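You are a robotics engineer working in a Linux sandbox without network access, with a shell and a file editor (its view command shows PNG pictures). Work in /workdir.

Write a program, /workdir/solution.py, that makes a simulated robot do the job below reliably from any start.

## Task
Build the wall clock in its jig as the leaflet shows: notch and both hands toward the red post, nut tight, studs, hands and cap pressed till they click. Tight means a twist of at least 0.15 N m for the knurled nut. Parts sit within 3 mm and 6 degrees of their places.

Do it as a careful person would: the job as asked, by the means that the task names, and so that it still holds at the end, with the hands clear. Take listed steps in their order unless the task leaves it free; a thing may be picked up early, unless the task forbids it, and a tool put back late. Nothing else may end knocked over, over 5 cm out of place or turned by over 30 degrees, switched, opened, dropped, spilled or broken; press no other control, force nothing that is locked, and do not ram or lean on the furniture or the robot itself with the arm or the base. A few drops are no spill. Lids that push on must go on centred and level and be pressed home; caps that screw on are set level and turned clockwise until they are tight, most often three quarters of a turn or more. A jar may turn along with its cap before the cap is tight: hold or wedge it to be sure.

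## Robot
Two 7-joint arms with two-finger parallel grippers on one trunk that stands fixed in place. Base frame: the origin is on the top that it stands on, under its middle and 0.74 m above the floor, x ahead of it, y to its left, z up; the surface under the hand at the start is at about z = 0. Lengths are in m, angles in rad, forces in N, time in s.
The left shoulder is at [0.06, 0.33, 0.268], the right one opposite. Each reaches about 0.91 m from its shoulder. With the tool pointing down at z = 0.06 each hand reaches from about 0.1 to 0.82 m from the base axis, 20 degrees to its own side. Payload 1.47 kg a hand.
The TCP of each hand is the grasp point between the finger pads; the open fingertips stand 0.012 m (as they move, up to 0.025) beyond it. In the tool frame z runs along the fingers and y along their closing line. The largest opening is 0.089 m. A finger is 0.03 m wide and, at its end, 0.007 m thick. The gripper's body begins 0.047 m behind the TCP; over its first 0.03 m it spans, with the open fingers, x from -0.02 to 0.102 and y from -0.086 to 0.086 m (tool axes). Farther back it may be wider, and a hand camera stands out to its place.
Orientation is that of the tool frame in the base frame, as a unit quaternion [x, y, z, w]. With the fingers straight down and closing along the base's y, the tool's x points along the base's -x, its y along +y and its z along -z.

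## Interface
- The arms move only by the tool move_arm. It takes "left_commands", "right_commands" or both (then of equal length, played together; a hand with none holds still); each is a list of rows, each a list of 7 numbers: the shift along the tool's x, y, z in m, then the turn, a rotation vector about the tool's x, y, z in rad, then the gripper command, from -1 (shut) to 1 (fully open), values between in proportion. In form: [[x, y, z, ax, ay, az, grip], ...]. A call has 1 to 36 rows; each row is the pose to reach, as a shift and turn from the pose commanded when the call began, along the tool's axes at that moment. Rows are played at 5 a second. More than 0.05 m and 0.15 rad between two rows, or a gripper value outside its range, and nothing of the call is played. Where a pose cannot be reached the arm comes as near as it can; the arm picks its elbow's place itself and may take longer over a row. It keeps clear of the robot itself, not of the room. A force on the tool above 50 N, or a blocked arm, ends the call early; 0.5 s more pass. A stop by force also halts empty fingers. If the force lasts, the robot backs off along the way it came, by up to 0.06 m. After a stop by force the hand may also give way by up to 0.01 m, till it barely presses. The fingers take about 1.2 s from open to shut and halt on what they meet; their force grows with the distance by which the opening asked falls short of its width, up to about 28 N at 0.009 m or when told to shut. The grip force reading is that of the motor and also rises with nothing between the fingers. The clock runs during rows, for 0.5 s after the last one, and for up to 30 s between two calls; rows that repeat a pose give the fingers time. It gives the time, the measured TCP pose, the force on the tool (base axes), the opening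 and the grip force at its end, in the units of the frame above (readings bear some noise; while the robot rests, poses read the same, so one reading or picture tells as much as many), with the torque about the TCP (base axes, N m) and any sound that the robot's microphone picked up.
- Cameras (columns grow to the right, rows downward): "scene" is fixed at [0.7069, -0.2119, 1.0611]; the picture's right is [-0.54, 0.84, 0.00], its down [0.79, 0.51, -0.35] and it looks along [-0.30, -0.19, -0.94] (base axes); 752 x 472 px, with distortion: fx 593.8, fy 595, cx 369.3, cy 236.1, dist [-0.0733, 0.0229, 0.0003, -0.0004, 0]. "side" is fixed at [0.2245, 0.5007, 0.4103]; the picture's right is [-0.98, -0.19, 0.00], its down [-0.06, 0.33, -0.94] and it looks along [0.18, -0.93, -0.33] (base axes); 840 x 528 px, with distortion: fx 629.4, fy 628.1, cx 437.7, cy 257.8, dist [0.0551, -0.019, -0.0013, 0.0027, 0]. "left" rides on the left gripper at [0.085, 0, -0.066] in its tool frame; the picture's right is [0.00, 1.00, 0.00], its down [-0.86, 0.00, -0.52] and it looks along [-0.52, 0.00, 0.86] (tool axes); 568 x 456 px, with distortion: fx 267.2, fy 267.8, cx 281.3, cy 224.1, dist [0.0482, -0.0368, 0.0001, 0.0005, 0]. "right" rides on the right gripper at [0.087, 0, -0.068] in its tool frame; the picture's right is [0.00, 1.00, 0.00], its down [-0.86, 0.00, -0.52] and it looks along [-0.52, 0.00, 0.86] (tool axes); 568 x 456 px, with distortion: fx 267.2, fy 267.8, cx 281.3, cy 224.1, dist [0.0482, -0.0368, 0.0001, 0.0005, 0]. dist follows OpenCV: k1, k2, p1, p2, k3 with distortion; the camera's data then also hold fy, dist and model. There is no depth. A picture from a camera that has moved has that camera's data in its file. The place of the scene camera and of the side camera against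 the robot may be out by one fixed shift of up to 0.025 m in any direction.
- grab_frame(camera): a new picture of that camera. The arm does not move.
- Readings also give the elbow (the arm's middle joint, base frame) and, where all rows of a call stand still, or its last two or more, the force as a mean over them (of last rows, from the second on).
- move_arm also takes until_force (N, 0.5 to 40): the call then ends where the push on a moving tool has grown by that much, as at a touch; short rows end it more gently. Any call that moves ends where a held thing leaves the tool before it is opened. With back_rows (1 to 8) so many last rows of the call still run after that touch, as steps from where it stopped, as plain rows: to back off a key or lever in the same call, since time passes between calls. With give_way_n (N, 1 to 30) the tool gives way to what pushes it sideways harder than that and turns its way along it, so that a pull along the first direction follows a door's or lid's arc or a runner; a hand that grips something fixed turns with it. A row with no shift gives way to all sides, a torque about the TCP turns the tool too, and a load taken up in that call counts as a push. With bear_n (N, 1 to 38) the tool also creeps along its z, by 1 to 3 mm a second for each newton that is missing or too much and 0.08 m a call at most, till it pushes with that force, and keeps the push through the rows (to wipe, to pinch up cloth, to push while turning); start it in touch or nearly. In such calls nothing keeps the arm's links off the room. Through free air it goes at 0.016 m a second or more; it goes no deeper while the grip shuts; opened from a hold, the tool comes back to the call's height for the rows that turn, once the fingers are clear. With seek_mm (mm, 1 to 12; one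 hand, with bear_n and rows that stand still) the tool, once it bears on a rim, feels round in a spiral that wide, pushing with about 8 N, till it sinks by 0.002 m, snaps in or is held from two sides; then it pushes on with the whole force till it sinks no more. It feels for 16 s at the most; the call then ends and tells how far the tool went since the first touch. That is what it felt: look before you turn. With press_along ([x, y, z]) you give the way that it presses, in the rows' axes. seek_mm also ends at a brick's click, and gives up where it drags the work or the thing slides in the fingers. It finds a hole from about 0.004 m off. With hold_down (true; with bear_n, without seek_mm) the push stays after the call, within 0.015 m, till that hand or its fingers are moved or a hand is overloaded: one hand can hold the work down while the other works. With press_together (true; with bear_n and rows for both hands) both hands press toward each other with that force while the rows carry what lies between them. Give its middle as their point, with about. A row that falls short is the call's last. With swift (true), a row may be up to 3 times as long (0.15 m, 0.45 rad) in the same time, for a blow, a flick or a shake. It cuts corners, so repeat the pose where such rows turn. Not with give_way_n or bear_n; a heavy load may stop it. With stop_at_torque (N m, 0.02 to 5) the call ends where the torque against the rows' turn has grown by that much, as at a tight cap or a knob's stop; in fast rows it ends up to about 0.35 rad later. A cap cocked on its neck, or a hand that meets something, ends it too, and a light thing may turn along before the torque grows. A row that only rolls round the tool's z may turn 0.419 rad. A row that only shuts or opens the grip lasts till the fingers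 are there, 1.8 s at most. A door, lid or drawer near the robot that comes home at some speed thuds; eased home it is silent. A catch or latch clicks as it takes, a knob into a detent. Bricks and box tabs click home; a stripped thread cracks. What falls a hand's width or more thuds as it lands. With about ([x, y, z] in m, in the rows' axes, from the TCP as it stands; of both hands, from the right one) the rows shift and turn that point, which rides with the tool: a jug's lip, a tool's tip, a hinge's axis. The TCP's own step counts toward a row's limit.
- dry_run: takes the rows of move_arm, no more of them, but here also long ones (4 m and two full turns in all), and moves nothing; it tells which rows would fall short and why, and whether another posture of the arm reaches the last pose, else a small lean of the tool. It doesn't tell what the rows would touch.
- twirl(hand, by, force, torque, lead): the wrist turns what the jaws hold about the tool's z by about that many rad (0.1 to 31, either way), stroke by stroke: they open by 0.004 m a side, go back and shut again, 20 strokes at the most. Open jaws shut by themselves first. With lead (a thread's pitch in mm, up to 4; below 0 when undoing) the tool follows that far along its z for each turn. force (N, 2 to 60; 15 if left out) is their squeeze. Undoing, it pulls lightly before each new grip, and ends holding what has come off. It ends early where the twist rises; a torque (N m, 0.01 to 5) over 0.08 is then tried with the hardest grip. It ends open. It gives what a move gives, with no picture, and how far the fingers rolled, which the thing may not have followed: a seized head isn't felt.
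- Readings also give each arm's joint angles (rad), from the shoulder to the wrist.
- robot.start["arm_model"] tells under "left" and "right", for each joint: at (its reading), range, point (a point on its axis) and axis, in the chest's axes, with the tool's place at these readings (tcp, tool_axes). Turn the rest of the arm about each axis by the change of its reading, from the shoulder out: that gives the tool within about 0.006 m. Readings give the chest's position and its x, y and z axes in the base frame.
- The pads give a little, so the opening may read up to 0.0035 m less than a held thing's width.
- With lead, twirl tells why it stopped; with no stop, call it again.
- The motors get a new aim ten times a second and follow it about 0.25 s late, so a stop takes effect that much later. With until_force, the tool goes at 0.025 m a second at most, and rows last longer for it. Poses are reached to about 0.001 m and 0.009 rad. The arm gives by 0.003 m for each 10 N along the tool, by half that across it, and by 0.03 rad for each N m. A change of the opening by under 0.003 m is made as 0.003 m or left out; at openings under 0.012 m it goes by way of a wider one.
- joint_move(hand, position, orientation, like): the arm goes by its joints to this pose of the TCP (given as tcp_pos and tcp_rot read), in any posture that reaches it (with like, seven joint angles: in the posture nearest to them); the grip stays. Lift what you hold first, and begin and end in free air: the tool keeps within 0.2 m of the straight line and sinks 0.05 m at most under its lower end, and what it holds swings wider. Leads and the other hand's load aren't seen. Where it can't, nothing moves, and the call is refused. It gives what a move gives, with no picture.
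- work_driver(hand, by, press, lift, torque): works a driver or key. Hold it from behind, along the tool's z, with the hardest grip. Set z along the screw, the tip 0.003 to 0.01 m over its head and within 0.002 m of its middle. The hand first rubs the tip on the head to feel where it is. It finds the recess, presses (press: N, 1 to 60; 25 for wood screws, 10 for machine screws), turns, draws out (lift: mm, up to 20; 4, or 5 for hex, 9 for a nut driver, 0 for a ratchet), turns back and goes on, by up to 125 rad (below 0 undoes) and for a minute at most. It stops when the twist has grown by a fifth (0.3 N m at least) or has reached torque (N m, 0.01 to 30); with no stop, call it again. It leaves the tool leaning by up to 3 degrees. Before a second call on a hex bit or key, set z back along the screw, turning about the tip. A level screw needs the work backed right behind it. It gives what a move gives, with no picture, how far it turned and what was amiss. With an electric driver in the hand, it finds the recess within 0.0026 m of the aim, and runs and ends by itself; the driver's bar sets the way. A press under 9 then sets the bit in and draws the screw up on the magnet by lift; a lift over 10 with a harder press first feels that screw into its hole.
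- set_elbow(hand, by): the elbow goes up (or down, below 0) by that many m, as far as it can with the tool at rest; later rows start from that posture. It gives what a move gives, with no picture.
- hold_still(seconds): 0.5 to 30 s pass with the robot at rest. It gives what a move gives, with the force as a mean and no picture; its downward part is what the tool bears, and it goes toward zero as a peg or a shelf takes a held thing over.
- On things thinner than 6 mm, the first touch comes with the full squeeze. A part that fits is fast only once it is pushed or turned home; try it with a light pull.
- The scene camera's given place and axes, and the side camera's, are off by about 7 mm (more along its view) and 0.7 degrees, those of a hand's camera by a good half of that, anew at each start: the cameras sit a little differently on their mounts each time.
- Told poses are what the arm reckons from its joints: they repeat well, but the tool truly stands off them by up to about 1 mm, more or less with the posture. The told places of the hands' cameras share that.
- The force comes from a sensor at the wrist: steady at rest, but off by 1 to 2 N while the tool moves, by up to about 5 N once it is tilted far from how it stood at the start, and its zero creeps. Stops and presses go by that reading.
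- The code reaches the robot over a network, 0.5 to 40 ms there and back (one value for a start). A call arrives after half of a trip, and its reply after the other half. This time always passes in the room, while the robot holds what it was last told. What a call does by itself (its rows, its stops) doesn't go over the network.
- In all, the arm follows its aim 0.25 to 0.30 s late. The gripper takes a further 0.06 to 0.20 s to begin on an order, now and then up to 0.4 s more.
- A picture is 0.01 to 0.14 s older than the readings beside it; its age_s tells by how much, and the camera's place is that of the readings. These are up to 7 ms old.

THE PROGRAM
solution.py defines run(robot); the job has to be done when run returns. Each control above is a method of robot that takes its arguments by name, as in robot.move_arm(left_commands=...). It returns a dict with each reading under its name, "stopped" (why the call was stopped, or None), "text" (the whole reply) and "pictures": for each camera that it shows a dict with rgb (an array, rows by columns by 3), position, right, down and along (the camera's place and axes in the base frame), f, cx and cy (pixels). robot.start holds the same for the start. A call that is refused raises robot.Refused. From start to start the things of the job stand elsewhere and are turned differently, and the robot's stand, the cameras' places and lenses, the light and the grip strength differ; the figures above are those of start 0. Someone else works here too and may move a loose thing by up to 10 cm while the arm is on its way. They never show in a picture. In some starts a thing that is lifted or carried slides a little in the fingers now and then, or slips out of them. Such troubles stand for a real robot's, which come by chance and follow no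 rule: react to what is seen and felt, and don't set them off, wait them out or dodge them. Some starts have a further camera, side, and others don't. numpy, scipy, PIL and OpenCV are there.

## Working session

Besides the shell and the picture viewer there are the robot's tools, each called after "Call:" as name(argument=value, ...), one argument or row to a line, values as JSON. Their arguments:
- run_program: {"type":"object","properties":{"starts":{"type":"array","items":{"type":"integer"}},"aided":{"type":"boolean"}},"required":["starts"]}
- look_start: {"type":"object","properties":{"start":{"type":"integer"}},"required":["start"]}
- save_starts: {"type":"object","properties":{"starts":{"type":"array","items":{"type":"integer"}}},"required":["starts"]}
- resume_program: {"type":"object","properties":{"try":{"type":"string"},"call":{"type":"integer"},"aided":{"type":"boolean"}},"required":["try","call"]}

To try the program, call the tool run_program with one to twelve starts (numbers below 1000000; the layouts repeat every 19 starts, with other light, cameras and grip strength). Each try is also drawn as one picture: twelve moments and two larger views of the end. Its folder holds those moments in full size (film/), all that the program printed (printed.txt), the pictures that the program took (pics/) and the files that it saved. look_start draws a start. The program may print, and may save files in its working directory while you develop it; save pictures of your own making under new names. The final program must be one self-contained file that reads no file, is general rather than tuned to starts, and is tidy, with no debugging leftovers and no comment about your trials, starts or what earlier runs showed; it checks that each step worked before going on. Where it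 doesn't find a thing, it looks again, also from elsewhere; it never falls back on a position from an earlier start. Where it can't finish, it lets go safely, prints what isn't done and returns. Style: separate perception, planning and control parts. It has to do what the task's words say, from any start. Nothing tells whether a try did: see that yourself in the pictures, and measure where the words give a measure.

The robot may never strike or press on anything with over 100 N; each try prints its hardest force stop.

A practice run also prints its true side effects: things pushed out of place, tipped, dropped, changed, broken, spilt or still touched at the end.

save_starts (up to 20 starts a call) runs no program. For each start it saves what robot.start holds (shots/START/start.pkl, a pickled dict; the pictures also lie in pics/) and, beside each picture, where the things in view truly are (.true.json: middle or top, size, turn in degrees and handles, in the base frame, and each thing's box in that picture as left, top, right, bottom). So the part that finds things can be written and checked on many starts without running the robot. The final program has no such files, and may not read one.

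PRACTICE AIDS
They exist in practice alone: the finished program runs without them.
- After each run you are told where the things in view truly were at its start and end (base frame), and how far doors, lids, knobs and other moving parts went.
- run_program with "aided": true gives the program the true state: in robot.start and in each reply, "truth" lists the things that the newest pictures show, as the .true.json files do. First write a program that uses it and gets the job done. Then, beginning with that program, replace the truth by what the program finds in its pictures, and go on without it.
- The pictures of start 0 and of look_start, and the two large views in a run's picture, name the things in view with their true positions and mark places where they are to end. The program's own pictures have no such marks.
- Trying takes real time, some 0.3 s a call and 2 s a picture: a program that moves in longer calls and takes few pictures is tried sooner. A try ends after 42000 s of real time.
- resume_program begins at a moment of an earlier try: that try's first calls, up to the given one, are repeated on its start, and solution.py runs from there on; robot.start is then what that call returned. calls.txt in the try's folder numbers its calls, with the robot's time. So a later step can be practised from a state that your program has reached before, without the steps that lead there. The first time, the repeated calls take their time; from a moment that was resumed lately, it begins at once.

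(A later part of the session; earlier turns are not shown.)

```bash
            turns = np.radians(np.arange(-15, 16, 1.5))
            bench.jig = search([overview], JIG_MARKS, (-0.07, -0.07), (0.07, 0.07), turns, bench.jig, 0.003)[0][1]
        first = yaw_of(rig.arm.pose)
        for quarter in range(4):
            azimuths = first + quarter * np.pi / 2 + np.array([0.0, -0.3, 0.3])
            target = place(bench.jig, (0.012, 0.012, 0.068)) + (0.045 - 0.03 * quarter) * heading(azimuths[0] + np.pi / 2)
            views.append(rig.look_at(target, 0.19, azimuths, (1.3, 1.05) if quarter % 2 else (0.95, 1.2), name='jig'))
        views = [view for view in views if view is not None]
        if len(views) >= 3:
            guess = best_turn(views, jig_outline(), bench.jig, np.radians(np.arange(-21, 22, 3)), 27, jig_solids)
            if self.adopt_calibration(*calibrate(views, guess)):
                return views
        raise Trouble("the jig could not be measured")

    def adopt_calibration(self, mount, jig, support):
        log('calib', mm(mount[:3, 3]), np.degrees(turn_of(mount)), mm(jig[:3, 3]), np.degrees(yaw_of(jig)), support)  #DBG
        if support > 0.7:
            self.rig.mount, self.bench.jig, self.bench.shaft = mount, jig, jig
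        return support > 0.7

    def survey(self, views=(), low=Bench.AREA_LOW, high=Bench.AREA_HIGH, sweep=0):
        """Adds views from above until the open spots of a part of the work area have been seen twice.

        Each later sweep looks from other sides and from lower down."""
        bench, rig, views = self.bench, self.rig, list(views)
        solids = rig.screens() + ([leaflet_solid(bench.jig @ flat_pose(0.25, 0))] if bench.leaflet is None else [])
        spots = bench.surface(0.025, low, high).reshape(-1, 3) + 0.012 * Z
        spots = spots[distance_to(solids, spots) > 0.005]
        targets = [np.linspace(start + 0.13, end - 0.13, int((end - start) / 0.18) + 1) for start, end in zip(low, high)]
        poses = [viewpoint(place(bench.jig, target), 0.3 - 0.04 * min(sweep, 1), azimuth + 0.4 * sweep, (1.4, 1.05, 0.8)[sweep % 3])
                 for azimuth in np.arange(6) * np.pi / 3 for target in lattice(*targets, 0.0)]
        poses = [pose for pose, cost in zip(poses, rig.rate([[pose] for pose in poses], 0.015)[0]) if cost < 1.8]

        def covered(view):
            return view.sees(spots, solids, 0.004) & (np.linalg.norm(spots - view.eye, axis=1) < 0.42)

        example = views[0] if views else rig.view()
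        covers = [covered(example.moved_to(pose)) for pose in poses]
        seen = sum(covered(view) * 1 for view in views) + np.zeros(len(spots))
        for _ in range(min(9, len(poses))):
            gains = np.array([np.mean(cover * np.select([seen == 0, seen == 1], [1.0, 0.4])) for cover in covers])
            if gains.max() < 0.02:
                break
            picks = np.argsort(-gains)[:8]
            index = rig.go([[poses[pick]] for pick in picks], 0.015, -4 * gains[picks] / gains.max())
            if index is None:
                break
            views.append(rig.view('survey'))
            poses.pop(picks[index])
            seen += covers.pop(picks[index])
            log('survey', gains[picks[index]], np.mean(seen == 0), np.mean(seen == 1))  #DBG
        return views

    def take_stock(self, views):
        """Finds the leaflet, the parts board, the face and the loose parts."""
        bench = self.bench
        for sweep in range(3):
            views = self.survey(views if sweep == 0 else (), sweep=sweep)
            if sweep == 0 and not self.adopt_calibration(*calibrate(views, bench.jig, (4, 0))):
                views = [view.remounted(self.rig.mount) for view in views]
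            if bench.leaflet is None:
                leaflet, support = find_leaflet(views, bench.jig, jig_solids(bench.jig))
                log('leaflet', mm(place(inverse(bench.jig), leaflet[:3, 3])), support)  #DBG
                bench.leaflet = leaflet if support > 0.3 else None
            if bench.board is None:
                self.enter_board(views)
            if bench.face is None:
                self.enter_face(views)
            if bench.board is not None and bench.face is not None:
                self.enter_items(views)
                if not self.missing or sweep > 0:
                    return
        raise Trouble("the parts board or the clock face was not found")

    def enter_board(self, views):
        bench = self.bench
        board, support = find_board(views, bench.jig, Bench.AREA_LOW, Bench.AREA_HIGH, jig_solids(bench.jig))
        log('board', mm(place(inverse(bench.jig), board[:3, 3])), support)  #DBG
        if support > 0.45:
            bench.board = board
            bench.waiting = {part: board @ flat_pose(*part.slot, RIDGE_TOP) for part in bench.waiting or BOARD_PARTS}

    def enter_face(self, views):
        bench = self.bench
        face, support = find_face(views, bench.jig, Bench.AREA_LOW, Bench.AREA_HIGH, jig_solids(bench.jig))
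        log('face', mm(place(inverse(bench.jig), face[:3, 3])), np.degrees(yaw_of(inverse(bench.jig) @ face)), support)  #DBG
        if support > 0.55:
            bench.face = face
            bench.stand = face[:2, 3] if bench.stand is None else bench.stand

    def enter_items(self, views, low=Bench.AREA_LOW, high=Bench.AREA_HIGH):
        for item in find_items(views, self.bench.surface(0.002, low, high), self.rig.screens(), self.missing, self.bench.loose):
            self.bench.loose.append(item)
            self.missing.remove(item.body)
        log('missing', [body.name for body in self.missing])  #DBG

    def look_for(self, body, near=None):
        """Searches for a loose part, first round the point where it was last seen and then everywhere."""
        areas = [(Bench.AREA_LOW, Bench.AREA_HIGH, sweep) for sweep in range(3)]
        if near is not None:
            middle = place(inverse(self.bench.jig), near)[:2]
            areas = [(middle - 0.135, middle + 0.135, sweep) for sweep in range(2)] + areas
        count = self.missing.count(body)
        for low, high, sweep in areas:
            self.enter_items(self.survey((), low, high, sweep), low, high)
            if self.missing.count(body) < count:
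                return
        raise Trouble(f"a {body.name} was not found")

    def lose(self, item):
        self.bench.loose.remove(item)
        self.missing.append(item.body)

    def inspect(self, item):
        """Measures a loose part from close by and tells whether it is still there."""
        views = self.rig.look_twice(item.centre, 0.15, (1.1, 1.35, 0.8), name='inspect')
        level = self.bench.level_under(item)
        pose, mismatch = locate_body(views, item.body, item.centre, level, self.rig.screens() + self.bench.neighbours(item))
        log('inspect', item.body.name, len(views), mm(place(pose, item.body.middle) - item.centre), pose[:3, 2], mismatch)  #DBG
        _tell(self.rig, item.body, pose)  #DBG
        if mismatch < MISMATCH_LIMIT:
            item.pose = pose
        return mismatch < MISMATCH_LIMIT

    def measure_face(self):
        """Measures the face on its stand from close by; if it is not where it was, searches for it."""
        bench = self.bench
        for sweep in range(3):
            views = self.rig.look_twice(bench.face[:3, 3] + 0.006 * Z, 0.21, (1.3, 1.1), name='face')
            solids = self.rig.screens(bench.face)
            disc, _ = best_fit(views, disc_outline(), [bench.face], (0.01, 0.01, 0.001, 1e-6, 1e-6, 1e-6), solids)
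            face, support = fit_face(views, turn_to_notch(views, disc, solids), solids)
            log('face', mm(place(inverse(bench.jig), face[:3, 3])), np.degrees(turn_of(inverse(bench.jig) @ face)), support)  #DBG
            _tell(self.rig, 'face', face)  #DBG
            if support > 0.6:
                bench.face = flat_pose(*face[:2, 3], yaw_of(face), face[2, 3])
                return
            self.enter_face(self.survey(sweep=sweep))
        raise Trouble("the clock face was not found on its stand")

    def measure_dial(self, views):
        """Measures the face in the jig and tells the share of its edges that was found."""
        bench = self.bench
        guess = shifted(bench.face_seat, FACE_THICKNESS * Z) if bench.dial is None else bench.dial
        solids = bench.fittings + jig_solids(bench.jig)[3:5] + ([Ball(self.rig.load_pose[:3, 3], 0.013)] if self.rig.load else [])
        dial, support = fit_face(views, guess, solids, (0.002, 0.002, 0.002, 0.005, 0.005, 0.01), 4)
        log('dial', mm(place(inverse(bench.jig), dial[:3, 3])), np.degrees(turn_of(inverse(bench.jig) @ dial)), support)  #DBG
        return dial, support

    def measure_shaft(self, stack):
        """Measures the shaft from two sides of where the hand hovers over it."""
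        rig, bench, views = self.rig, self.bench, []
        over = rig.arm.aim
        for offset in ((-0.045, -0.03, -0.005), (-0.015, 0.045, -0.005)):
            if rig.rate([[over @ make_pose(offset)]])[0][0] < np.inf and rig.arm.move(over @ make_pose(offset)):
                views.append(rig.view('shaft'))
        rig.arm.move(over)
        rig.check_load()
        shaft, support = locate_shaft(views, bench.shaft, stack, [])
        log('shaft', mm(place(inverse(bench.jig), shaft[:3, 3])), support, len(views))  #DBG
        if support > 0.5 and len(views) == 2 and np.linalg.norm((shaft - bench.jig)[:2, 3]) < 0.003:
            bench.shaft = flat_pose(*shaft[:2, 3], yaw_of(bench.jig))

    def align_scene_camera(self):
        """Corrects the fixed camera's place by the jig, if it now sees the jig better than before."""
        view, jig = View(self.rig.arm.picture("scene")), self.bench.jig
        _snap(self.rig, 'scene')  #DBG
        solids = jig_solids(jig) + self.rig.arm_solids()
        seen, support = fit_outline([view], jig_outline(), jig, solids, (0.02, 0.02, 0.015, 1e-6, 1e-6, 0.015), 24)
        quality = support * np.mean(view.sees(place(jig, ring(0.06, POST_TOP)), self.rig.arm_solids()))
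        log('scene', mm((seen - jig)[:3, 3]), np.degrees(yaw_of(inverse(jig) @ seen)), support, quality)  #DBG
        if quality > self.scene_quality:
            self.scene_mount, self.scene_quality = inverse(view.told) @ jig @ inverse(seen) @ view.told, quality

    def sight_held_face(self):
        """Corrects the face's pose in the fingers if the fixed camera shows that it has slid."""
        rig = self.rig
        if self.scene_mount is None:
            return
        rig.arm.wait(0.5)
        view, expected = View(rig.arm.picture("scene"), self.scene_mount), rig.load_pose @ make_pose(FACE_THICKNESS * Z)
        _snap(self.rig, 'heldface')  #DBG
        face, support = fit_face([view], expected, rig.arm_solids(), (0.005, 0.005, 1e-6, 1e-6, 1e-6, 0.05), 6)
        slide = inverse(expected) @ face
        log('held face', mm(slide[:3, 3]), np.degrees(yaw_of(slide)), support, 'at', mm(place(inverse(self.bench.jig), face[:3, 3])))  #DBG
        _tell(self.rig, 'face', expected)  #DBG
        if support > 0.6 and np.linalg.norm(slide[:2, 3]) + 0.1 * abs(yaw_of(slide)) > 0.002:
            rig.load.held = rig.load.held @ slide

    def sight_load(self):
        """Corrects the pose of a small part in the fingers if the hand camera shows that it has slid."""
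        rig, view = self.rig, self.rig.view('held')
        thing = rig.load.thing
        if isinstance(thing, Part):
            pose, support = fit_outline([view], part_outline(thing), rig.load_pose, (), (0.002, 0.002, 0.001, 0.01, 0.01, 0.03 if thing.blade else 1e-4), 3, margin=0.0)
            log('in hand', thing.name, mm((inverse(view.tool) @ pose - rig.load.held)[:3, 3]), np.degrees(turn_of(inverse(rig.load_pose) @ pose)), support)  #DBG
        _tell(rig, thing, rig.load_pose)  #DBG
EOF
cat > src/50_job.py <<'EOF'


# ======================================================================================================================
# The job
# ======================================================================================================================

def find_jig(arms, pictures):
    """A first guess at the jig's pose. Where it doesn't show, the hands go up, turn and look again."""
    for attempt in range(5):
        found = []
        for camera, picture in pictures.items():
            view = View(picture, tool=arms[camera].pose if camera in arms else None)
            score, pose = search([view], JIG_MARKS, (-0.1, -0.85), (0.9, 0.85), np.arange(36) * np.pi / 18)[0]
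            found.append((score + 0.2 * (camera in arms and score > 0.6), pose))
        score, pose = max(found, key=lambda result: result[0])
        log('jig', score, pose[:2, 3], np.degrees(yaw_of(pose)))  #DBG
        if score > 0.6:
            return pose
        for arm in arms.values():
            outward = np.sign(arm.kinematics.shoulder[1])
            arm.move(turned(shifted(arm.aim, 0.03 * Z), arm.aim[:3, 3], 0.6 * outward * Z), until_force=8)
            arm.wait()
        pictures = {camera: arms["left"].picture(camera) for camera in pictures}
    raise Trouble("the jig was not found")


def park(idle, working, bench):
    """Takes the idle arm out of the way and enters it on the bench's map."""
    shoulder = idle.kinematics.shoulder
    centres, radii = working.kinematics.balls(working.posture, gripper_balls(FULL_OPENING)[-12:])
    bench.other_arm = [Ball(centre, radius + 0.02) for centre, radius in zip(centres[0], radii)]
    poses = [hand_down(shoulder * (1, 1, 0) + 0.25 * heading(yaw) + 0.42 * Z, yaw + np.pi + turn)
             for yaw in np.radians(np.arange(-120, 121, 20)) for turn in (-0.8, 0.8)]
    gaps = np.array([np.linalg.norm(pose[:3, 3] - place(bench.jig, (0, -0.25, 0.4))) for pose in poses])
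    Rig(idle, bench).go([[pose] for pose in poses], 0.03, 10 * np.maximum(0.72 - gaps, 0))
    centres, radii = idle.kinematics.balls(idle.posture, np.array([(0, 0, z, 0.11) for z in (-0.05, -0.15, -0.25)]))
    bench.other_arm = [Ball(*ball) for ball in zip(centres[0], radii)] + [Column(shoulder, 0.1, 0, 0.37)]
    working.reply = idle.reply


class Job:
    """The steps of the leaflet. Each raises Trouble if it has not worked, and may then be tried again."""

    HOVER = SHAFT_TIP + 0.022  # height of a part's underside while it is lined up with the shaft
    TIGHT = 0.22  # N m

    def __init__(self, robot):
        self.robot = robot
        self.arm = self.bench = self.rig = self.scout = None
        self.open_holes = list(range(4))
        self.unclicked = []

    def steps(self):
        return [("finding the jig and the parts", self.get_bearings),
                ("making room", self.make_room),
                ("the hanger", lambda: self.lay_on(HANGER)),
                ("the rubber washer", lambda: self.lay_on(RUBBER)),
                ("the clock face", self.mount_face),
                ("the brass washer", lambda: self.lay_on(BRASS)),
                ("putting the nut on", self.start_nut),
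                ("tightening the nut", self.tighten_nut),
                *[(f"hour stud {number}", self.mount_stud) for number in range(1, 5)],
                ("the hour hand", lambda: self.mount_hand(HOUR)),
                ("the minute hand", lambda: self.mount_hand(MINUTE)),
                ("the cap", self.mount_cap)]

    # Preparing

    def get_bearings(self):
        """Finds the jig, picks the arm that works, calibrates its camera and finds the other things."""
        if self.arm is None:
            arms = {side: Arm(self.robot, side) for side in ("left", "right")}
            self.bench = bench = Bench(find_jig(arms, self.robot.start["pictures"]))
            self.arm, idle = sorted(arms.values(), key=lambda arm: np.linalg.norm(arm.kinematics.shoulder - bench.jig[:3, 3]))
            self.rig = Rig(self.arm, bench)
            self.scout = Scout(self.rig)
            _watch_over(self)  #DBG
            park(idle, self.arm, bench)
            self.arm.set_opening(0.03)
        self.scout.take_stock(self.scout.calibrate())

    def make_room(self):
        """Moves the loose parts away that the hand would run into, or that the mounted face would cover."""
        bench = self.bench
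        pinch = self.choose_pinch()
        passes = [(tool, Pinch.OPENING) for tool in pinch.chain(bench.face, bench.face_seat)]
        passes += [(grasp.tool, grasp.width + grasp.gap) for part, pose in bench.waiting.items() for grasp in part_grasps(part, pose)]
        bench.reserve(passes)
        tries = {}
        for _ in range(16):
            items = [item for item in bench.loose if bench.in_the_way(item) and tries.get(item, 0) < 2]
            if not items:
                return
            item = min(items, key=lambda item: tries.get(item, 0))
            tries[item] = tries.get(item, 0) + 1
            try:
                if self.still_there(item) and bench.in_the_way(item):
                    self.lay_aside(item)
            except Trouble as trouble:
                log('TROUBLE making room', trouble)  #DBG
                self.recover()

    def choose_pinch(self):
        """The best way to take the face to the jig. If there is none, the face is first turned on its stand."""
        bench = self.bench
        for attempt in range(4):
            self.scout.measure_face()
            pinches = [Pinch(angle, side) for angle in np.radians(np.arange(20, 341, 10)) for side in (1, -1)]
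            chains = [pinch.chain(bench.face, bench.face_seat) for pinch in pinches]
            costs, _ = self.rig.rate(chains, 0.002, Pinch.OPENING, bench.room() + bench.things(bench.face) + bench.other_arm)
            if np.isfinite(costs).any():
                costs += [2.0 * bench.crowding(chain, Pinch.OPENING) if np.isfinite(cost) else 0 for chain, cost in zip(chains, costs)]
                log('pinch', np.degrees(pinches[np.argmin(costs)].angle), pinches[np.argmin(costs)].side, np.sort(costs)[:5])  #DBG
                return pinches[np.argmin(costs)]
            if attempt < 3:
                self.turn_face(wrap(yaw_of(bench.jig) - yaw_of(bench.face)))
        raise Trouble("the arm cannot take the face by its rim")

    def turn_face(self, angle):
        """Turns the face on its stand, with a finger in its notch."""
        arm, face = self.arm, self.bench.face
        angle = np.sign(angle + 1e-9) * np.clip(abs(angle) + 0.1, 0.3, 0.8)
        arm.set_opening(0.05)
        ways = list(itertools.product((1, -1), (0, np.pi)))
        chains = [[notch_hook(face, share * angle, height, *way) for share, height in ((0, 0.02), (0.5, 0.007), (1, 0.007))] for way in ways]
        way = ways[self.rig.reach(chains, "the notch of the face", margin=0.002)]
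        arm.move(notch_hook(face, 0, 0.004, *way), until_force=5)
        if arm.move(notch_hook(face, 0, -0.007, *way), stride=0.002, until_force=3):
            arm.play([notch_hook(face, share * angle, -0.007, *way) for share in np.linspace(0, 1, 18)[1:]])
        arm.shift(0.035 * Z)

    # Loose parts

    def still_there(self, item):
        """Measures a loose part; if it has gone, finds it again and tells that it had."""
        if self.scout.inspect(item):
            return True
        self.scout.lose(item)
        self.scout.look_for(item.body, item.centre)
        return False

    def take_item(self, item, grasps, margin):
        """Takes a loose part in the best of the grasps and tells whether the arm could reach any."""
        rig, bench = self.rig, self.bench
        approached = rig.approach(grasps, item, margin) if grasps else None
        if approached is None:
            return False
        grasp, views = approached
        pose, mismatch = relocate_item(views, item, rig.screens() + bench.neighbours(item)) or (item.pose, 0.0)
        log('relocate', mm((pose - item.pose)[:3, 3]), np.degrees(turn_of(pose @ inverse(item.pose))), mismatch)  #DBG
        _tell(rig, item.body, pose)  #DBG
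        if mismatch > 1.5 * MISMATCH_LIMIT:
            raise Trouble(f"the {item.body.name} has moved")
        rig.take(grasp.following(item.pose, pose), item.body, pose, surface=True)
        bench.loose.remove(item)
        return True

    def lay_aside(self, item):
        """Puts a loose part down at an open spot, in the way in which it has to be taken to be mounted."""
        rig, bench = self.rig, self.bench
        solids = bench.obstacles(item) + self.arm.planner.own_base
        if not any(self.take_item(item, shifting_grasps(item, bench.level_under(item), gap, solids), 0.0) for gap in (0.008, 0.004, 0.002)):
            raise Trouble(f"the fingers cannot get at a {item.body.name}")
        self.put_away()

    def put_away(self):
        rig, bench, body = self.rig, self.bench, self.rig.load.thing
        rig.rise(0.06)
        spots = bench.free_spots(rig.load_pose[:3, 3], self.arm.kinematics.shoulder)[:40:4]
        options = [(flat_pose(*spot[:2], yaw) @ tool, rank + 0.1 * order) for order, spot in enumerate(spots) for yaw in ALL_ROUND[::2]
                   for rank, tool in enumerate(setting_down(body, rig.load.held))]
        pose = rig.set_down([tool for tool, _ in options], bias=np.array([bias for _, bias in options]))
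        bench.loose.append(Item(body, pose))

    def fetch(self, body):
        """Gets a loose part into the hand, in a grasp in which it can be mounted."""
        bench = self.bench
        for _ in range(5):
            if not any(item.body is body for item in bench.loose):
                self.scout.look_for(body)
            item = max((item for item in bench.loose if item.body is body), key=lambda item: -item.attempts + bench.elbow_room(item))
            item.attempts += 1
            if not self.still_there(item):
                continue
            if self.take_item(item, mounting_grasps(item, bench.level_under(item)), 0.002):
                self.rig.rise(0.06)
                return
            self.lay_aside(item)
        raise Trouble(f"no {body.name} could be taken")

    # Parts that go on the shaft

    def take_from_board(self, part):
        rig, bench = self.rig, self.bench
        guess = bench.waiting[part]
        grasps = part_grasps(part, guess)
        seat = shifted(bench.shaft, self.HOVER * Z)
        later = rig.rate([[seat @ inverse(guess) @ grasp.tool] for grasp in grasps])[0] if part.blade else 0.0
        approached = rig.approach(grasps, part, -0.001, later)
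        if approached is None:
            raise Trouble(f"the arm found no way to the {part.name}")
        grasp, views = approached
        pose, support = fit_outline(views, part_outline(part), guess, (), (0.003, 0.003, 0.001, 1e-6, 1e-6, 0.04 if part.blade else 1e-6), 7)
        log('part', part.name, mm(place(inverse(guess), pose[:3, 3])), np.degrees(yaw_of(inverse(guess) @ pose)), support)  #DBG
        _tell(rig, part, pose)  #DBG
        if support < 0.5:
            rig.rise(0.1)
            self.scout.enter_board(self.scout.survey())
            raise Trouble(f"the {part.name} is not in its place on the board")
        rig.take(grasp.following(guess, pose), part, pose, squeeze=0.0185 if part is RUBBER else 0.0)
        del bench.waiting[part]
        self.scout.sight_load()
        if bench.dial is None:
            self.scout.align_scene_camera()
        rig.rise(0.07)

    def thread(self, part, stack):
        """Lowers the part in the hand over the shaft, on which the parts stand as high as `stack` so far."""
        rig, bench = self.rig, self.bench
        turns = [0.0] if part.blade else ALL_ROUND
        chains = [[bench.shaft @ flat_pose(0, 0, turn, z) @ inverse(rig.load.held) for z in (self.HOVER, SHAFT_TIP + 0.008)] for turn in turns]
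        turn = turns[rig.reach(chains, "the shaft", margin=0.002)]
        self.scout.measure_shaft(stack)
        self.scout.sight_load()
        search = HoleSearch(shaft_barriers(part.hole, part.seat), (0.0005, 0.0005, 0.0))
        rig.insert(bench.shaft @ flat_pose(0, 0, turn, part.seat), search, SHAFT_TIP + 0.003, seek=part is not HANGER)

    def check_on_shaft(self, part):
        """Lifts the hand off a part that it has let go, and makes sure by sight that the part lies on its seat."""
        self.rig.rise(SHAFT_TIP + 0.015)
        seat = shifted(self.bench.shaft, part.seat * Z)
        view = self.rig.view('seated')
        pose, support = fit_outline([view], part_outline(part), seat, jig_solids(self.bench.shaft)[3:4], (0.001, 0.001, 0.002, 1e-6, 1e-6, 0.06 if part.blade else 1e-6), 4)
        log('seated', part.name, mm(place(inverse(seat), pose[:3, 3])), np.degrees(yaw_of(inverse(seat) @ pose)), support)  #DBG
        _tell(self.rig, part, seat)  #DBG

    def lay_on(self, part):
        self.take_from_board(part)
        self.thread(part, part.seat + 0.003)
        self.rig.release(0.006)
        self.check_on_shaft(part)

    def mount_face(self):
        rig, arm, bench = self.rig, self.arm, self.bench
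        pinch = self.choose_pinch()
        face, seat = bench.face, bench.face_seat
        arm.set_opening(Pinch.OPENING)
        chain = pinch.chain(face, seat)
        rig.reach([chain], "the rim of the face", margin=0.002, solids=bench.obstacles(face))
        arm.move(pinch.scoop(face, 0), stride=0.003, until_force=4)
        if np.linalg.norm((arm.pose - pinch.scoop(face, 0))[:3, 3]) > 0.005:
            arm.move(chain[0])
            raise Trouble("the fingers ran into the rim of the face")
        arm.play([pinch.scoop(face, share) for share in np.linspace(0, 1, 13)[1:]])
        arm.set_opening(0)
        arm.wait(0.5)
        if not 0.002 < arm.opening < 0.008:
            arm.set_opening(Pinch.OPENING)
            arm.play([pinch.scoop(face, share) for share in np.linspace(1, 0, 13)[1:]])
            arm.move(chain[0])
            raise Trouble("the fingers missed the rim of the face")
        rig.load = Load(FACE, inverse(pinch.tool(np.eye(4))) @ make_pose(-FACE_THICKNESS * Z), arm.opening, arm.pose)
        arm.move(chain[3], stride=0.012, swing=0.04)
        rig.check_load()
        arm.move(chain[5], stride=0.02, swing=0.06, about=rig.load.held[:3, 3])
        rig.check_load()
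        self.scout.sight_held_face()
        barriers = shaft_barriers(FACE.hole, FACE.seat) + [(RED_POST_TOP + 0.001, RED_POST[0], NOTCH_HALF_WIDTH - RED_POST_RADIUS)]
        rig.insert(seat, HoleSearch(barriers, (0.0008, 0.0008, 0.006)), SHAFT_TIP + 0.004, force=1.5, tries=16)
        rig.release()
        arm.move(arm.aim @ make_pose(-0.035 * Z), stride=0.005)
        arm.shift(0.07 * Z)
        bench.face, bench.reserved, bench.dial = None, [], shifted(seat, FACE_THICKNESS * Z)
        self.check_face()

    def check_face(self):
        bench = self.bench
        dial, support = self.scout.measure_dial(self.rig.look_twice(bench.jig[:3, 3] + 0.11 * Z, 0.18, (1.3, 1.1), name='dial'))
        _tell(self.rig, 'face', dial)  #DBG
        error = inverse(shifted(bench.face_seat, FACE_THICKNESS * Z)) @ dial
        if support < 0.5 or np.linalg.norm(error[:3, 3]) > 0.0035 or np.linalg.norm(turn_of(error)) > 0.05:
            raise Trouble("the face does not lie on its seat")
        bench.dial = flat_pose(*dial[:2, 3], yaw_of(dial), bench.dial[2, 3])

    def start_nut(self):
        self.fetch(NUT_BODY)
        self.thread(NUT, NUT.seat)
        self.rig.load = None

    def tighten_nut(self):
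        """Runs the nut down until the twist rises, and tries it once more with the wrist."""
        arm, bench = self.arm, self.bench
        for _ in range(8):
            room = lowest_corner(arm.pose) - bench.dial[2, 3] - 0.004
            arm.call("twirl", None, hand=arm.side, by=31, lead=1.0 if room > 0.002 else 0.0, torque=self.TIGHT)
            if arm.reply["stopped"] and "twist" in arm.reply["stopped"]:
                arm.set_opening(0)
                arm.wait(0.5)
                gripped, before = abs(arm.opening - NUT_BODY.width) < 0.004, arm.pose
                stopped = arm.play(arm.line(arm.aim @ make_pose(turn=0.25 * Z), swing=0.015), stop_at_torque=0.19)["stopped"]
                log('nut check', gripped, stopped, np.degrees(turn_of(inverse(before) @ arm.pose)), arm.reading('wrist_torque'))  #DBG
                arm.set_opening(NUT_BODY.width + 0.01)
                if gripped and stopped:
                    bench.fittings.append(Column(bench.shaft[:2, 3], NUT.radius, NUT.seat, NUT.seat + NUT.height))
                    self.check_on_shaft(NUT)
                    self.check_face()
                    return
        raise Trouble("the nut did not get tight")

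    def mount_hand(self, part):
        self.take_from_board(part)
        self.thread(part, part.seat - 0.001)
        self.rig.release()
        self.check_on_shaft(part)
        self.bench.fittings += part_solids(part, shifted(self.bench.shaft, part.seat * Z))
        self.click(part.name, self.bench.shaft[:3, 3] + (part.seat + part.height + 0.001) * Z, 0.0065)
        self.check_on_shaft(part)

    def mount_cap(self):
        self.fetch(CAP_BODY)
        self.thread(CAP, CAP.seat)
        self.rig.release()
        self.check_on_shaft(CAP)
        self.rig.rise(CAP.seat + CAP.height + 0.015)
        self.click(CAP.name, self.bench.shaft[:3, 3] + (CAP.seat + CAP.height + 0.001) * Z, 0.0)
        self.check_on_shaft(CAP)

    def click(self, name, top, opening):
        """Presses a part until it clicks, unless it has clicked on its way in."""
        snaps = self.rig.snaps_at_take
        yaws = yaw_of(self.arm.aim) + ALL_ROUND
        if not any(self.arm.snaps > snaps or self.rig.press_home(top, opening, yaws) for _ in range(3)):
            self.unclicked.append(name)
            log('UNCLICKED', name)  #DBG

    # Studs. They lie on their sides, so a level hand sets them in; it reaches only some holes, and a hand
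    # from above takes them on from there.

    def hole(self, index, turn=0.0):
        """The pose of a stud in a hole; its x points outward, and then turned by `turn`."""
        return self.bench.dial @ make_pose(STUD_HOLES[index]) @ flat_pose(0, 0, index * np.pi / 2 + turn)

    def mount_stud(self):
        rig, bench = self.rig, self.bench
        self.fetch(STUD_BODY)
        held = rig.load.held
        rig.load.held = held @ flat_pose(0, 0, np.pi * (held[2, 0] > 0))
        self.scout.sight_load()
        ways = list(itertools.product(self.open_holes, np.radians(np.arange(-72, 73, 12))))
        chains = [[self.hole(*way) @ make_pose((back, 0, height)) @ inverse(rig.load.held)
                   for back, height in ((0.03, 0.022), (0, 0.02), (0, 0.004))] for way in ways]
        index, turn = ways[rig.reach(chains, "a hole for a stud", margin=0.001)]
        measured, (dial, support) = bench.dial, self.scout.measure_dial([rig.view('aim')])
        _tell(rig, STUD_BODY, rig.load_pose)  #DBG
        shift = place(dial, STUD_HOLES[index]) - place(measured, STUD_HOLES[index]) if support > 0.5 else np.zeros(3)
        self.arm.move(shifted(self.hole(index, turn), 0.017 * Z) @ inverse(rig.load.held))
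        self.set_stud(shifted(self.hole(index, turn), shift), 0.0006)
        others = [other for other in self.open_holes if other != index]
        if others:
            index = self.move_stud(index, others[0])
        self.open_holes.remove(index)
        top = self.hole(index)[:3, 3] + (STUD_BODY.height + 0.001) * Z
        bench.fittings.append(Column(top, STUD_BODY.width / 2, bench.dial[2, 3], top[2]))
        self.click(f"the stud at {3 * (4 - index)} o'clock", top, 0.0)
        rig.view('pressed'); _tell(rig, STUD_BODY, self.hole(index))  #DBG

    def set_stud(self, seat, spread):
        search = HoleSearch([(seat[2, 3] + STUD_PIN, 0.0, 0.0008)], (spread, spread, 0.0))
        self.rig.insert(seat, search, seat[2, 3] + STUD_PIN + 0.003)
        self.rig.release()
        self.arm.shift(0.03 * Z)

    def move_stud(self, source, target):
        """Takes a stud from above out of one hole and sets it into another."""
        rig, arm = self.rig, self.arm
        pose, way = shifted(self.hole(source), 0.001 * Z), (self.hole(target) - self.hole(source))[:3, 3]
        grasps = [Grasp(fingers_at(pose[:3, 3] + 0.002 * Z, yaw), STUD_BODY.width, 0.012) for yaw in ALL_ROUND + yaw_of(pose)]
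        arm.set_opening(grasps[0].width + grasps[0].gap)
        self.bench.fittings.append(Column(pose[:2, 3], 0.008, 0, pose[2, 3] + STUD_BODY.height))
        chains = [[grasp.back(0.04), shifted(grasp.back(0.045), way), shifted(grasp.back(0.001), way)] for grasp in grasps]
        try:
            grasp = grasps[rig.reach(chains, "a stud in the face", margin=0.001)]
        finally:
            self.bench.fittings.pop()
        rig.view('station'); _tell(rig, STUD_BODY, pose)  #DBG
        rig.take(grasp, STUD_BODY, pose)
        rig.rise(SHAFT_TIP + 0.016)
        arm.shift(way)
        self.scout.sight_load()
        self.set_stud(shifted(pose, way - 0.001 * Z), 0.0004)
        return target

    # The whole

    def recover(self):
        """After a step has failed: puts down what the hand holds, and lifts the hand clear."""
        rig = self.rig
        if rig is None:
            return
        rig.rise(SHAFT_TIP + 0.025)
        if rig.load is not None and isinstance(rig.load.thing, Body):
            self.put_away()
        elif rig.load is not None:
            part, origin = rig.load.thing, rig.load.origin
            self.bench.waiting[part] = rig.set_down([origin])
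        rig.rise(SHAFT_TIP + 0.025)

    def build(self):
        """Does the steps in turn, and tells what is not done."""
        steps = self.steps()
        for number, (name, step) in enumerate(steps):
            if number < _LOG.get('from', 0): continue  #DBG
            _save(self, number, name)  #DBG
            for attempt in range(4):
                try:
                    step()
                    break
                except Trouble as trouble:
                    log('TROUBLE', name, trouble)  #DBG
                    if _LOG.get('strict'): raise  #DBG
                    self.recover()
                    if attempt == 3:
                        return [f"{name}: {trouble}"] + [later for later, _ in steps[number + 1:]]
        self.rig.rise(0.2)
        return [f"{name}: no click was heard" for name in self.unclicked]


def run(robot):
    for shortfall in Job(robot).build():
        print("Not done:", shortfall)
EOF
cat > src/60_debug.py <<'EOF'
def _snap(rig, name):  #DBG
    a = rig.arm; r = a.grabbed; cam = next(iter(r['pictures'])); _LOG['truth'] = r.get('truth')  #DBG
    ld = rig.load  #DBG
    pickle.dump({'pic': dict(r['pictures'][cam]), 'tool': a.pose if cam == a.side else None, 'tool_': a.pose, 'w': a.opening, 'truth': r.get('truth'), 'q': a.posture, 'mount': rig.mount if cam == a.side else np.eye(4), 'jig': rig.bench.jig, 'shaft': rig.bench.shaft, 'load': ld and (ld.thing.name, ld.held)}, open('%04d_%s.pkl' % (_LOG['calls'], name), 'wb'))  #DBG
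_NAMES = {'hanger': ('steel hanger', (.021, 0, .001)), 'rubber washer': ('rubber washer', (0, 0, .0015)), 'brass washer': ('brass washer', (0, 0, .001)), 'nut': ('knurled nut', (0, 0, .0045)), 'hour hand': ('short hour hand', (.018, 0, .0035)), 'minute hand': ('long minute hand', (.028, 0, .0035)), 'cap': ('white cap', (0, 0, .0055)), 'stud': ('hour stud', (0, 0, .002)), 'face': ('poured clock face', (0, 0, -.003)), 'clock face': ('poured clock face', (0, 0, .003))}  #DBG
def _tell(rig, thing, pose):  #DBG
    name, off = _NAMES[getattr(thing, 'name', thing)]; c = place(pose, off)  #DBG
    ts = [t for t in _LOG.get('truth') or [] if t['name'] == name]  #DBG
    if not ts: return log('    TRUTH', name, 'not shown') if _LOG.get('truth') is not None else None  #DBG
    t = min(ts, key=lambda t: np.linalg.norm(t['centre'] - c)); d = np.array(t['centre']) - c  #DBG
    log('    TRUTH', name, 'minus expected: tool', mm(d @ rig.arm.pose[:3, :3]).round(1), 'jig', mm(d @ rig.bench.jig[:3, :3]).round(1), 'yaw', round(np.degrees(wrap(np.radians(t['yaw'] + 90) - yaw_of(pose)))), 'tilt', t['tilt'], round(np.degrees(np.arccos(np.clip(pose[2, 2], -1, 1)))), t['foot_top_z'])  #DBG
def _watch_over(job):  #DBG
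    def hook(a):  #DBG
        if a is not job.arm: return  #DBG
        c, r = a.kinematics.balls(a.posture, np.zeros((0, 4))); b = job.bench; s = b.room() + b.things()  #DBG
        g = np.array([x.distance(c[0]) - r for x in s]); i, j = np.unravel_index(g.argmin(), g.shape)  #DBG
        if g.min() < 0.004: log('LINK CLOSE', mm(g.min()), 'solid', i, 'ball', j, a.posture)  #DBG
    def peek(name):  #DBG
        job.arm.picture('scene' if job.rig.load and job.rig.load.thing is FACE else None); _snap(job.rig, name)  #DBG
        if job.rig.load: _tell(job.rig, job.rig.load.thing, job.rig.load_pose)  #DBG
    _LOG['hook'] = hook; _LOG['peek'] = peek  #DBG
def _save(job, number, name):  #DBG
    log('STEP', number, name)  #DBG
    names = {id(v): k for k, v in globals().items() if isinstance(v, (Part, Body)) or (isinstance(v, type) and v.__module__ == Job.__module__)}  #DBG
    names[id(job.robot)] = 'robot'  #DBG
    class P(pickle.Pickler):  #DBG
        def persistent_id(s, o): return names.get(id(o))  #DBG
    if job.arm is None: return  #DBG
    reply = job.arm.reply; job.arm.grabbed = None; job.arm.reply = {k: v for k, v in reply.items() if k != 'pictures'}  #DBG
    with open('state_%02d.pk' % number, 'wb') as f: P(f).dump((job, number, _LOG['calls']))  #DBG
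def _restore(robot, path):  #DBG
    class U(pickle.Unpickler):  #DBG
        def persistent_load(s, k): return robot if k == 'robot' else globals()[k]  #DBG
    job, _LOG['from'], _LOG['calls'] = U(open(path, 'rb')).load(); _watch_over(job)  #DBG
    return job  #DBG
def run(robot):  #DBG
    _watch(2400)  #DBG
    try:  #DBG
        job = _restore(robot, RESUME) if 'RESUME' in globals() else Job(robot)  #DBG
        for shortfall in job.build(): print('Not done:', shortfall); log('NOT DONE', shortfall)  #DBG
        log('END'); job.arm.picture('scene'); _snap(job.rig, 'end')  #DBG
    except BaseException: log(traceback.format_exc()); print('EXC')  #DBG
EOF
python3 - <<'EOF'
def sub(p,*pairs):
    s=open('/workdir/src/'+p).read()
    for a,b in zip(pairs[::2],pairs[1::2]):
        assert s.count(a)==1,(p,a,s.count(a)); s=s.replace(a,b)
    open('/workdir/src/'+p,'w').write(s)
sub('10_models.py','''BOARD_PARTS = (HANGER, RUBBER, BRASS, HOUR, MINUTE)
FACE_SEAT = 0.066
''','''FACE = Part("clock face", FACE_RADIUS, 0.0046, FACE_THICKNESS, 0.066)
BOARD_PARTS = (HANGER, RUBBER, BRASS, HOUR, MINUTE)
''','FACE_RADIUS, FACE_THICKNESS, FACE_HOLE = 0.1, 0.006, 0.0046','FACE_RADIUS, FACE_THICKNESS = 0.1, 0.006',
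'CAP = Part("cap", 0.0065, 0.0,','CAP = Part("cap", 0.0065, 0.0015,',
'''    body: Body
    pose: np.ndarray
''','''    body: Body
    pose: np.ndarray
    attempts: int = 0
''','''CAMERA_PLACE, CAMERA_SLANT''','''@dataclass
class Load:
    """What the hand holds: a Part or a Body, its pose in the tool frame, the opening, and where the tool took it."""
    thing: object
    held: np.ndarray
    width: float
    origin: np.ndarray

    def balls(self):
        """Spheres that fill it, in the tool frame."""
        thing = self.thing
        if isinstance(thing, Body):
            rows = [(0, 0, thing.height / 2, thing.height / 2)]
        else:
            rows = [(x, 0, 0.003, 0.004) for x in np.arange(thing.blade[0][0], thing.blade[-1][0], 0.008)] if thing.blade else []
        rows = np.reshape(rows, (-1, 4))
        return np.c_[place(self.held, rows[:, :3]), rows[:, 3]]


CAMERA_PLACE, CAMERA_SLANT''')
sub('20_perception.py','''    if part.hole:
        outline.circle((0, 0), part.hole''','''    if part is not CAP:
        outline.circle((0, 0), part.hole''','''    def project(self''','''    def remounted(self, mount):
        view = copy.copy(self)
        view.pose = self.told @ mount
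        return view

    def project(self''','''def face_outline():''','''def disc_outline():
    return Outline(0.004).circle((0, 0), FACE_RADIUS, 0)


def face_outline():''')
sub('24_search.py','Outline(0.004).circle((0, 0), FACE_RADIUS, 0), guesses','disc_outline(), guesses','''    return found
def best_fit''','''    return found


def best_fit''')
sub('32_bench.py','''    def room(self):''','''    @property
    def face_seat(self):
        """The pose of the face's underside with its hole on the shaft and its notch round the red post."""
        toward = place(self.jig, (*RED_POST, 0)) - self.shaft[:3, 3]
        return flat_pose(*self.shaft[:2, 3], np.arctan2(toward[1], toward[0]), FACE.seat)

    def room(self):''','''    def surface(self''','''    def level_under(self, item):
        """The height of the surface that a loose part rests on, which may be a higher one than that under its middle."""
        levels = self.level(item.centre + np.array([(0, 0, 0), *ring(0.004, 0)]))
        return float(levels[np.argmin(np.abs(levels - item.body.underside(item.pose)))])

    def neighbours(self, item):
        return [other.ball for other in self.loose if other is not item]

    def elbow_room(self, item):
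        return float(distance_to(self.neighbours(item) + self.things(), item.centre))

    def crowding(self, tools, opening):
        """How many loose parts the gripper would run into at these poses."""
        solids = gripper_solids(tools, opening)
        return sum(distance_to(solids, item.centre) < item.body.reach + 0.003 for item in self.loose)

    def reserve(self, passes):
        self.reserved = [ball for tool, opening in passes for ball in gripper_solids([tool], opening)]

    def surface(self''','''def leaflet_solid''','''def gripper_solids(tools, opening):
    """The spheres of the gripper, at these poses, that come near the bench top."""
    balls = gripper_balls(opening)
    return [Ball(centre, radius) for tool in tools for centre, radius in zip(place(tool, balls[:, :3]), balls[:, 3])
            if centre[2] - radius < 0.04]


def leaflet_solid''')
sub('34_grasps.py','''        """From before the face on its stand to behind the face on its seat."""
''','''        """From before the face on its stand to behind the face on its seat."""
        seat = shifted(seat, FACE_THICKNESS * Z)
''')
sub('40_control.py','''        self.grip = self.grip_for(self.opening)
''','''        self.grip = self.grip_for(self.opening)
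        self.snaps = 0  # how many have been heard
        self.lost_load = False
''','''        miss = np.eye(4) if aim''','''        self.snaps += "snap" in str(self.reply.get("heard"))
        miss = np.eye(4) if aim''','''        load, snapped = np.zeros(3), False
        for _ in range(20):''','''        load, snaps = np.zeros(3), self.snaps
        for _ in range(20):''','''self.force - unloaded, "snap" in reply["text"]''','''self.force - unloaded, self.snaps > snaps''',
''', snapped, [k for k in reply if not k.startswith(('left', 'right'))] if snapped else '')''',''', snapped)''',
'''        self.move(start, stride=0.005)
        return snapped
''','''        self.move(start, stride=0.005)

    def seek(self):
        """Lets the tool feel round for a hole on whose rim its load stands."""
        self.play([self.aim] * 3, bear_n=5, seek_mm=3)
        self.aim = self.pose
''','''It ends at a snap, at the force, or when the tool has sunk by `travel`, and tells whether it heard the snap."""''','''It ends at a snap, at the force, or when the tool has sunk by `travel`."""''')
sub('45_rig.py','''        self.load = None

    @property''','''        self.load = None
        self.snaps_at_take = 0

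    @property''','''            self.load = Load(thing, squared(inverse(origin) @ pose), arm.opening, origin)
''','''            self.load, self.snaps_at_take = Load(thing, squared(inverse(origin) @ pose), arm.opening, origin), arm.snaps
''')
open('/workdir/dev/ed.py','w').write('''def sub(p,*pairs):
    s=open('/workdir/src/'+p).read()
    for a,b in zip(pairs[::2],pairs[1::2]):
        assert s.count(a)==1,(p,a,s.count(a)); s=s.replace(a,b)
    open('/workdir/src/'+p,'w').write(s)
''')
EOF
echo "_LOG['strict']=True" > dev/strict.py; python3 dev/build.py lib && python3 dev/build.py dev/strict.py && python3 -m pyflakes solution.py 2>&1 | head -20; cd dev; cat > t23.py <<'EOF'
from off import *
for k in range(19):
    rig=world(k); b=rig.bench; t0=time.time(); out=[]
    pinches=[Pinch(a,s) for a in np.radians(np.arange(20,341,10)) for s in (1,-1)]
    for turn in (0,1):
        chains=[p.chain(b.face,b.face_seat) for p in pinches]
        c,_=rig.rate(chains,0.002,Pinch.OPENING,b.room()+b.things(b.face)+b.other_arm)
        i=np.argmin(c); out.append('pinch n%d %.1f a%.0f s%d crowd%d'%(np.isfinite(c).sum(),c[i],np.degrees(pinches[i].angle),pinches[i].side,b.crowding(chains[i],.018)))
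        if np.isfinite(c[i]): break
        an=wrap(yaw_of(b.jig)-yaw_of(b.face)); b.face=b.face@flat_pose(0,0,np.sign(an)*np.clip(abs(an)+.1,.3,.8))
    for part,pose in b.waiting.items():
        G=part_grasps(part,pose); c=rig.rate([g.chain() for g in G],-0.001,G[0].width+G[0].gap,b.room()+b.things(part)+b.other_arm)[0]; out.append('%s%s'%(part.name[:3],c.round(1)))
    b.face=None; b.dial=shifted(b.face_seat,.006*Z); b.loose=[]
    held=make_pose((-.0165,0,.019),np.array([[0,0,1],[0,1,0],[-1,0,0.]]))@make_pose(turn=-.035*Y); rig.load=Load(STUD_BODY,held,.012,None)
    for h in range(4):
        H=lambda t:b.dial@make_pose(STUD_HOLES[h])@flat_pose(0,0,h*np.pi/2+t)
        c=rig.rate([[H(t)@make_pose((bk,0,z))@inverse(held) for bk,z in ((.03,.022),(0,.02),(0,.004))] for t in np.radians(np.arange(-72,73,12))],.001,.012)[0]; out.append('h%d:%.1f'%(h,c.min()))
    print(k,' '.join(out),'%.0fs'%(time.time()-t0),flush=True)
EOF
timeout 550 python3 t23.py
```

```text
python3.13: No module named pyflakes
0 pinch n0 inf a20 s1 crowd0 pinch n4 0.2 a210 s1 crowd1 han[1.6 1.5] rub[0.3 0.4] bra[0.8 0.8] hou[1.7 1.6] min[1.3 1.4] h0:inf h1:inf h2:0.2 h3:0.2 3s
1 pinch n3 0.2 a250 s1 crowd0 han[1.7 1.7] rub[0.4 0.5] bra[0.9 1. ] hou[1.6 1.5] min[1.1 1.2] h0:inf h1:inf h2:0.2 h3:0.2 2s
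2 pinch n7 0.1 a160 s-1 crowd0 han[0.3 0.2] rub[1.1 1.3] bra[1.  1.3] hou[0.3 0.2] min[0.3 0.2] h0:inf h1:0.3 h2:0.5 h3:1.2 3s
3 pinch n9 0.1 a190 s-1 crowd0 han[1.5 1.7] rub[0.6 0.5] bra[1.4 1.4] hou[0.3 0.2] min[0.8 0.7] h0:inf h1:0.3 h2:0.3 h3:0.4 3s
4 pinch n13 0.1 a180 s-1 crowd0 han[1.1 1. ] rub[0.2 0.2] bra[0.5 0.4] hou[0.3 0.2] min[0.3 0.2] h0:inf h1:0.3 h2:0.3 h3:0.3 3s
5 pinch n1 0.2 a210 s1 crowd1 han[0.3 0.2] rub[0.1 0.2] bra[0.1 0.2] hou[0.2 0.2] min[0.7 0.6] h0:inf h1:inf h2:0.2 h3:0.2 2s
6 pinch n0 inf a20 s1 crowd0 pinch n8 0.1 a190 s-1 crowd0 han[1.5 1.7] rub[0.2 0.1] bra[0.5 0.4] hou[0.3 0.2] min[0.5 0.4] h0:inf h1:0.3 h2:0.3 h3:0.4 4s
7 pinch n2 0.4 a190 s-1 crowd0 han[0.9 0.8] rub[0.5 0.5] bra[0.8 0.9] hou[0.2 0.1] min[0.3 0.2] h0:inf h1:0.4 h2:0.4 h3:0.9 3s
8 pinch n2 0.2 a210 s1 crowd0 han[1.3 1.3] rub[0.2 0.3] bra[0.5 0.6] hou[1.  0.9] min[1.4 1.6] h0:inf h1:0.3 h2:0.2 h3:0.2 2s
9 pinch n7 0.1 a190 s-1 crowd0 han[1.1 1. ] rub[0.3 0.2] bra[0.5 0.4] hou[0.3 0.2] min[0.3 0.2] h0:inf h1:0.3 h2:0.3 h3:0.3 3s
10 pinch n4 0.2 a210 s1 crowd1 han[0.3 0.2] rub[0.9 0.4] bra[1.2 0.4] hou[1.6 1.7] min[1.4 1.4] h0:inf h1:inf h2:0.2 h3:0.3 2s
11 pinch n12 0.1 a170 s-1 crowd0 han[1.5 1.6] rub[1.1 1. ] bra[1.6 1.7] hou[0.4 0.3] min[0.9 0.8] h0:inf h1:0.3 h2:0.3 h3:1.3 3s
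12 pinch n0 inf a20 s1 crowd0 pinch n0 inf a20 s1 crowd0 han[0.9 0.8] rub[0.1 0.2] bra[0.3 0.4] hou[0.7 0.6] min[1.6 1.7] h0:inf h1:inf h2:0.2 h3:0.2 4s
13 pinch n7 0.1 a160 s-1 crowd1 han[0.3 0.2] rub[0.4 0.8] bra[0.4 1.1] hou[0.2 0.1] min[0.2 0.1] h0:inf h1:0.4 h2:0.5 h3:1.2 3s
14 pinch n6 0.1 a190 s-1 crowd0 han[1.1 1.1] rub[0.3 0.2] bra[0.5 0.4] hou[0.3 0.2] min[0.3 0.2] h0:inf h1:0.3 h2:0.3 h3:0.3 3s
15 pinch n0 inf a20 s1 crowd0 pinch n4 0.2 a240 s1 crowd0 han[1.5 1.7] rub[0.5 0.6] bra[1.3 1.3] hou[1.7 1.5] min[1.1 1.2] h0:inf h1:inf h2:0.2 h3:0.3 4s
16 pinch n12 0.1 a190 s-1 crowd0 han[1.5 1.7] rub[0.6 0.5] bra[1.3 1.3] hou[0.2 0.1] min[0.7 0.6] h0:inf h1:0.2 h2:0.3 h3:0.5 3s
17 pinch n6 0.2 a210 s1 crowd0 han[1.6 1.8] rub[0.9 1. ] bra[1.8 1.7] hou[1.5 1.6] min[1.  1.1] h0:inf h1:0.3 h2:0.2 h3:0.3 3s
18 pinch n2 0.2 a210 s1 crowd0 han[1.  0.9] rub[0.1 0.2] bra[0.2 0.3] hou[0.4 0.3] min[1.6 1.8] h0:inf h1:inf h2:0.2 h3:0.2 2s
```

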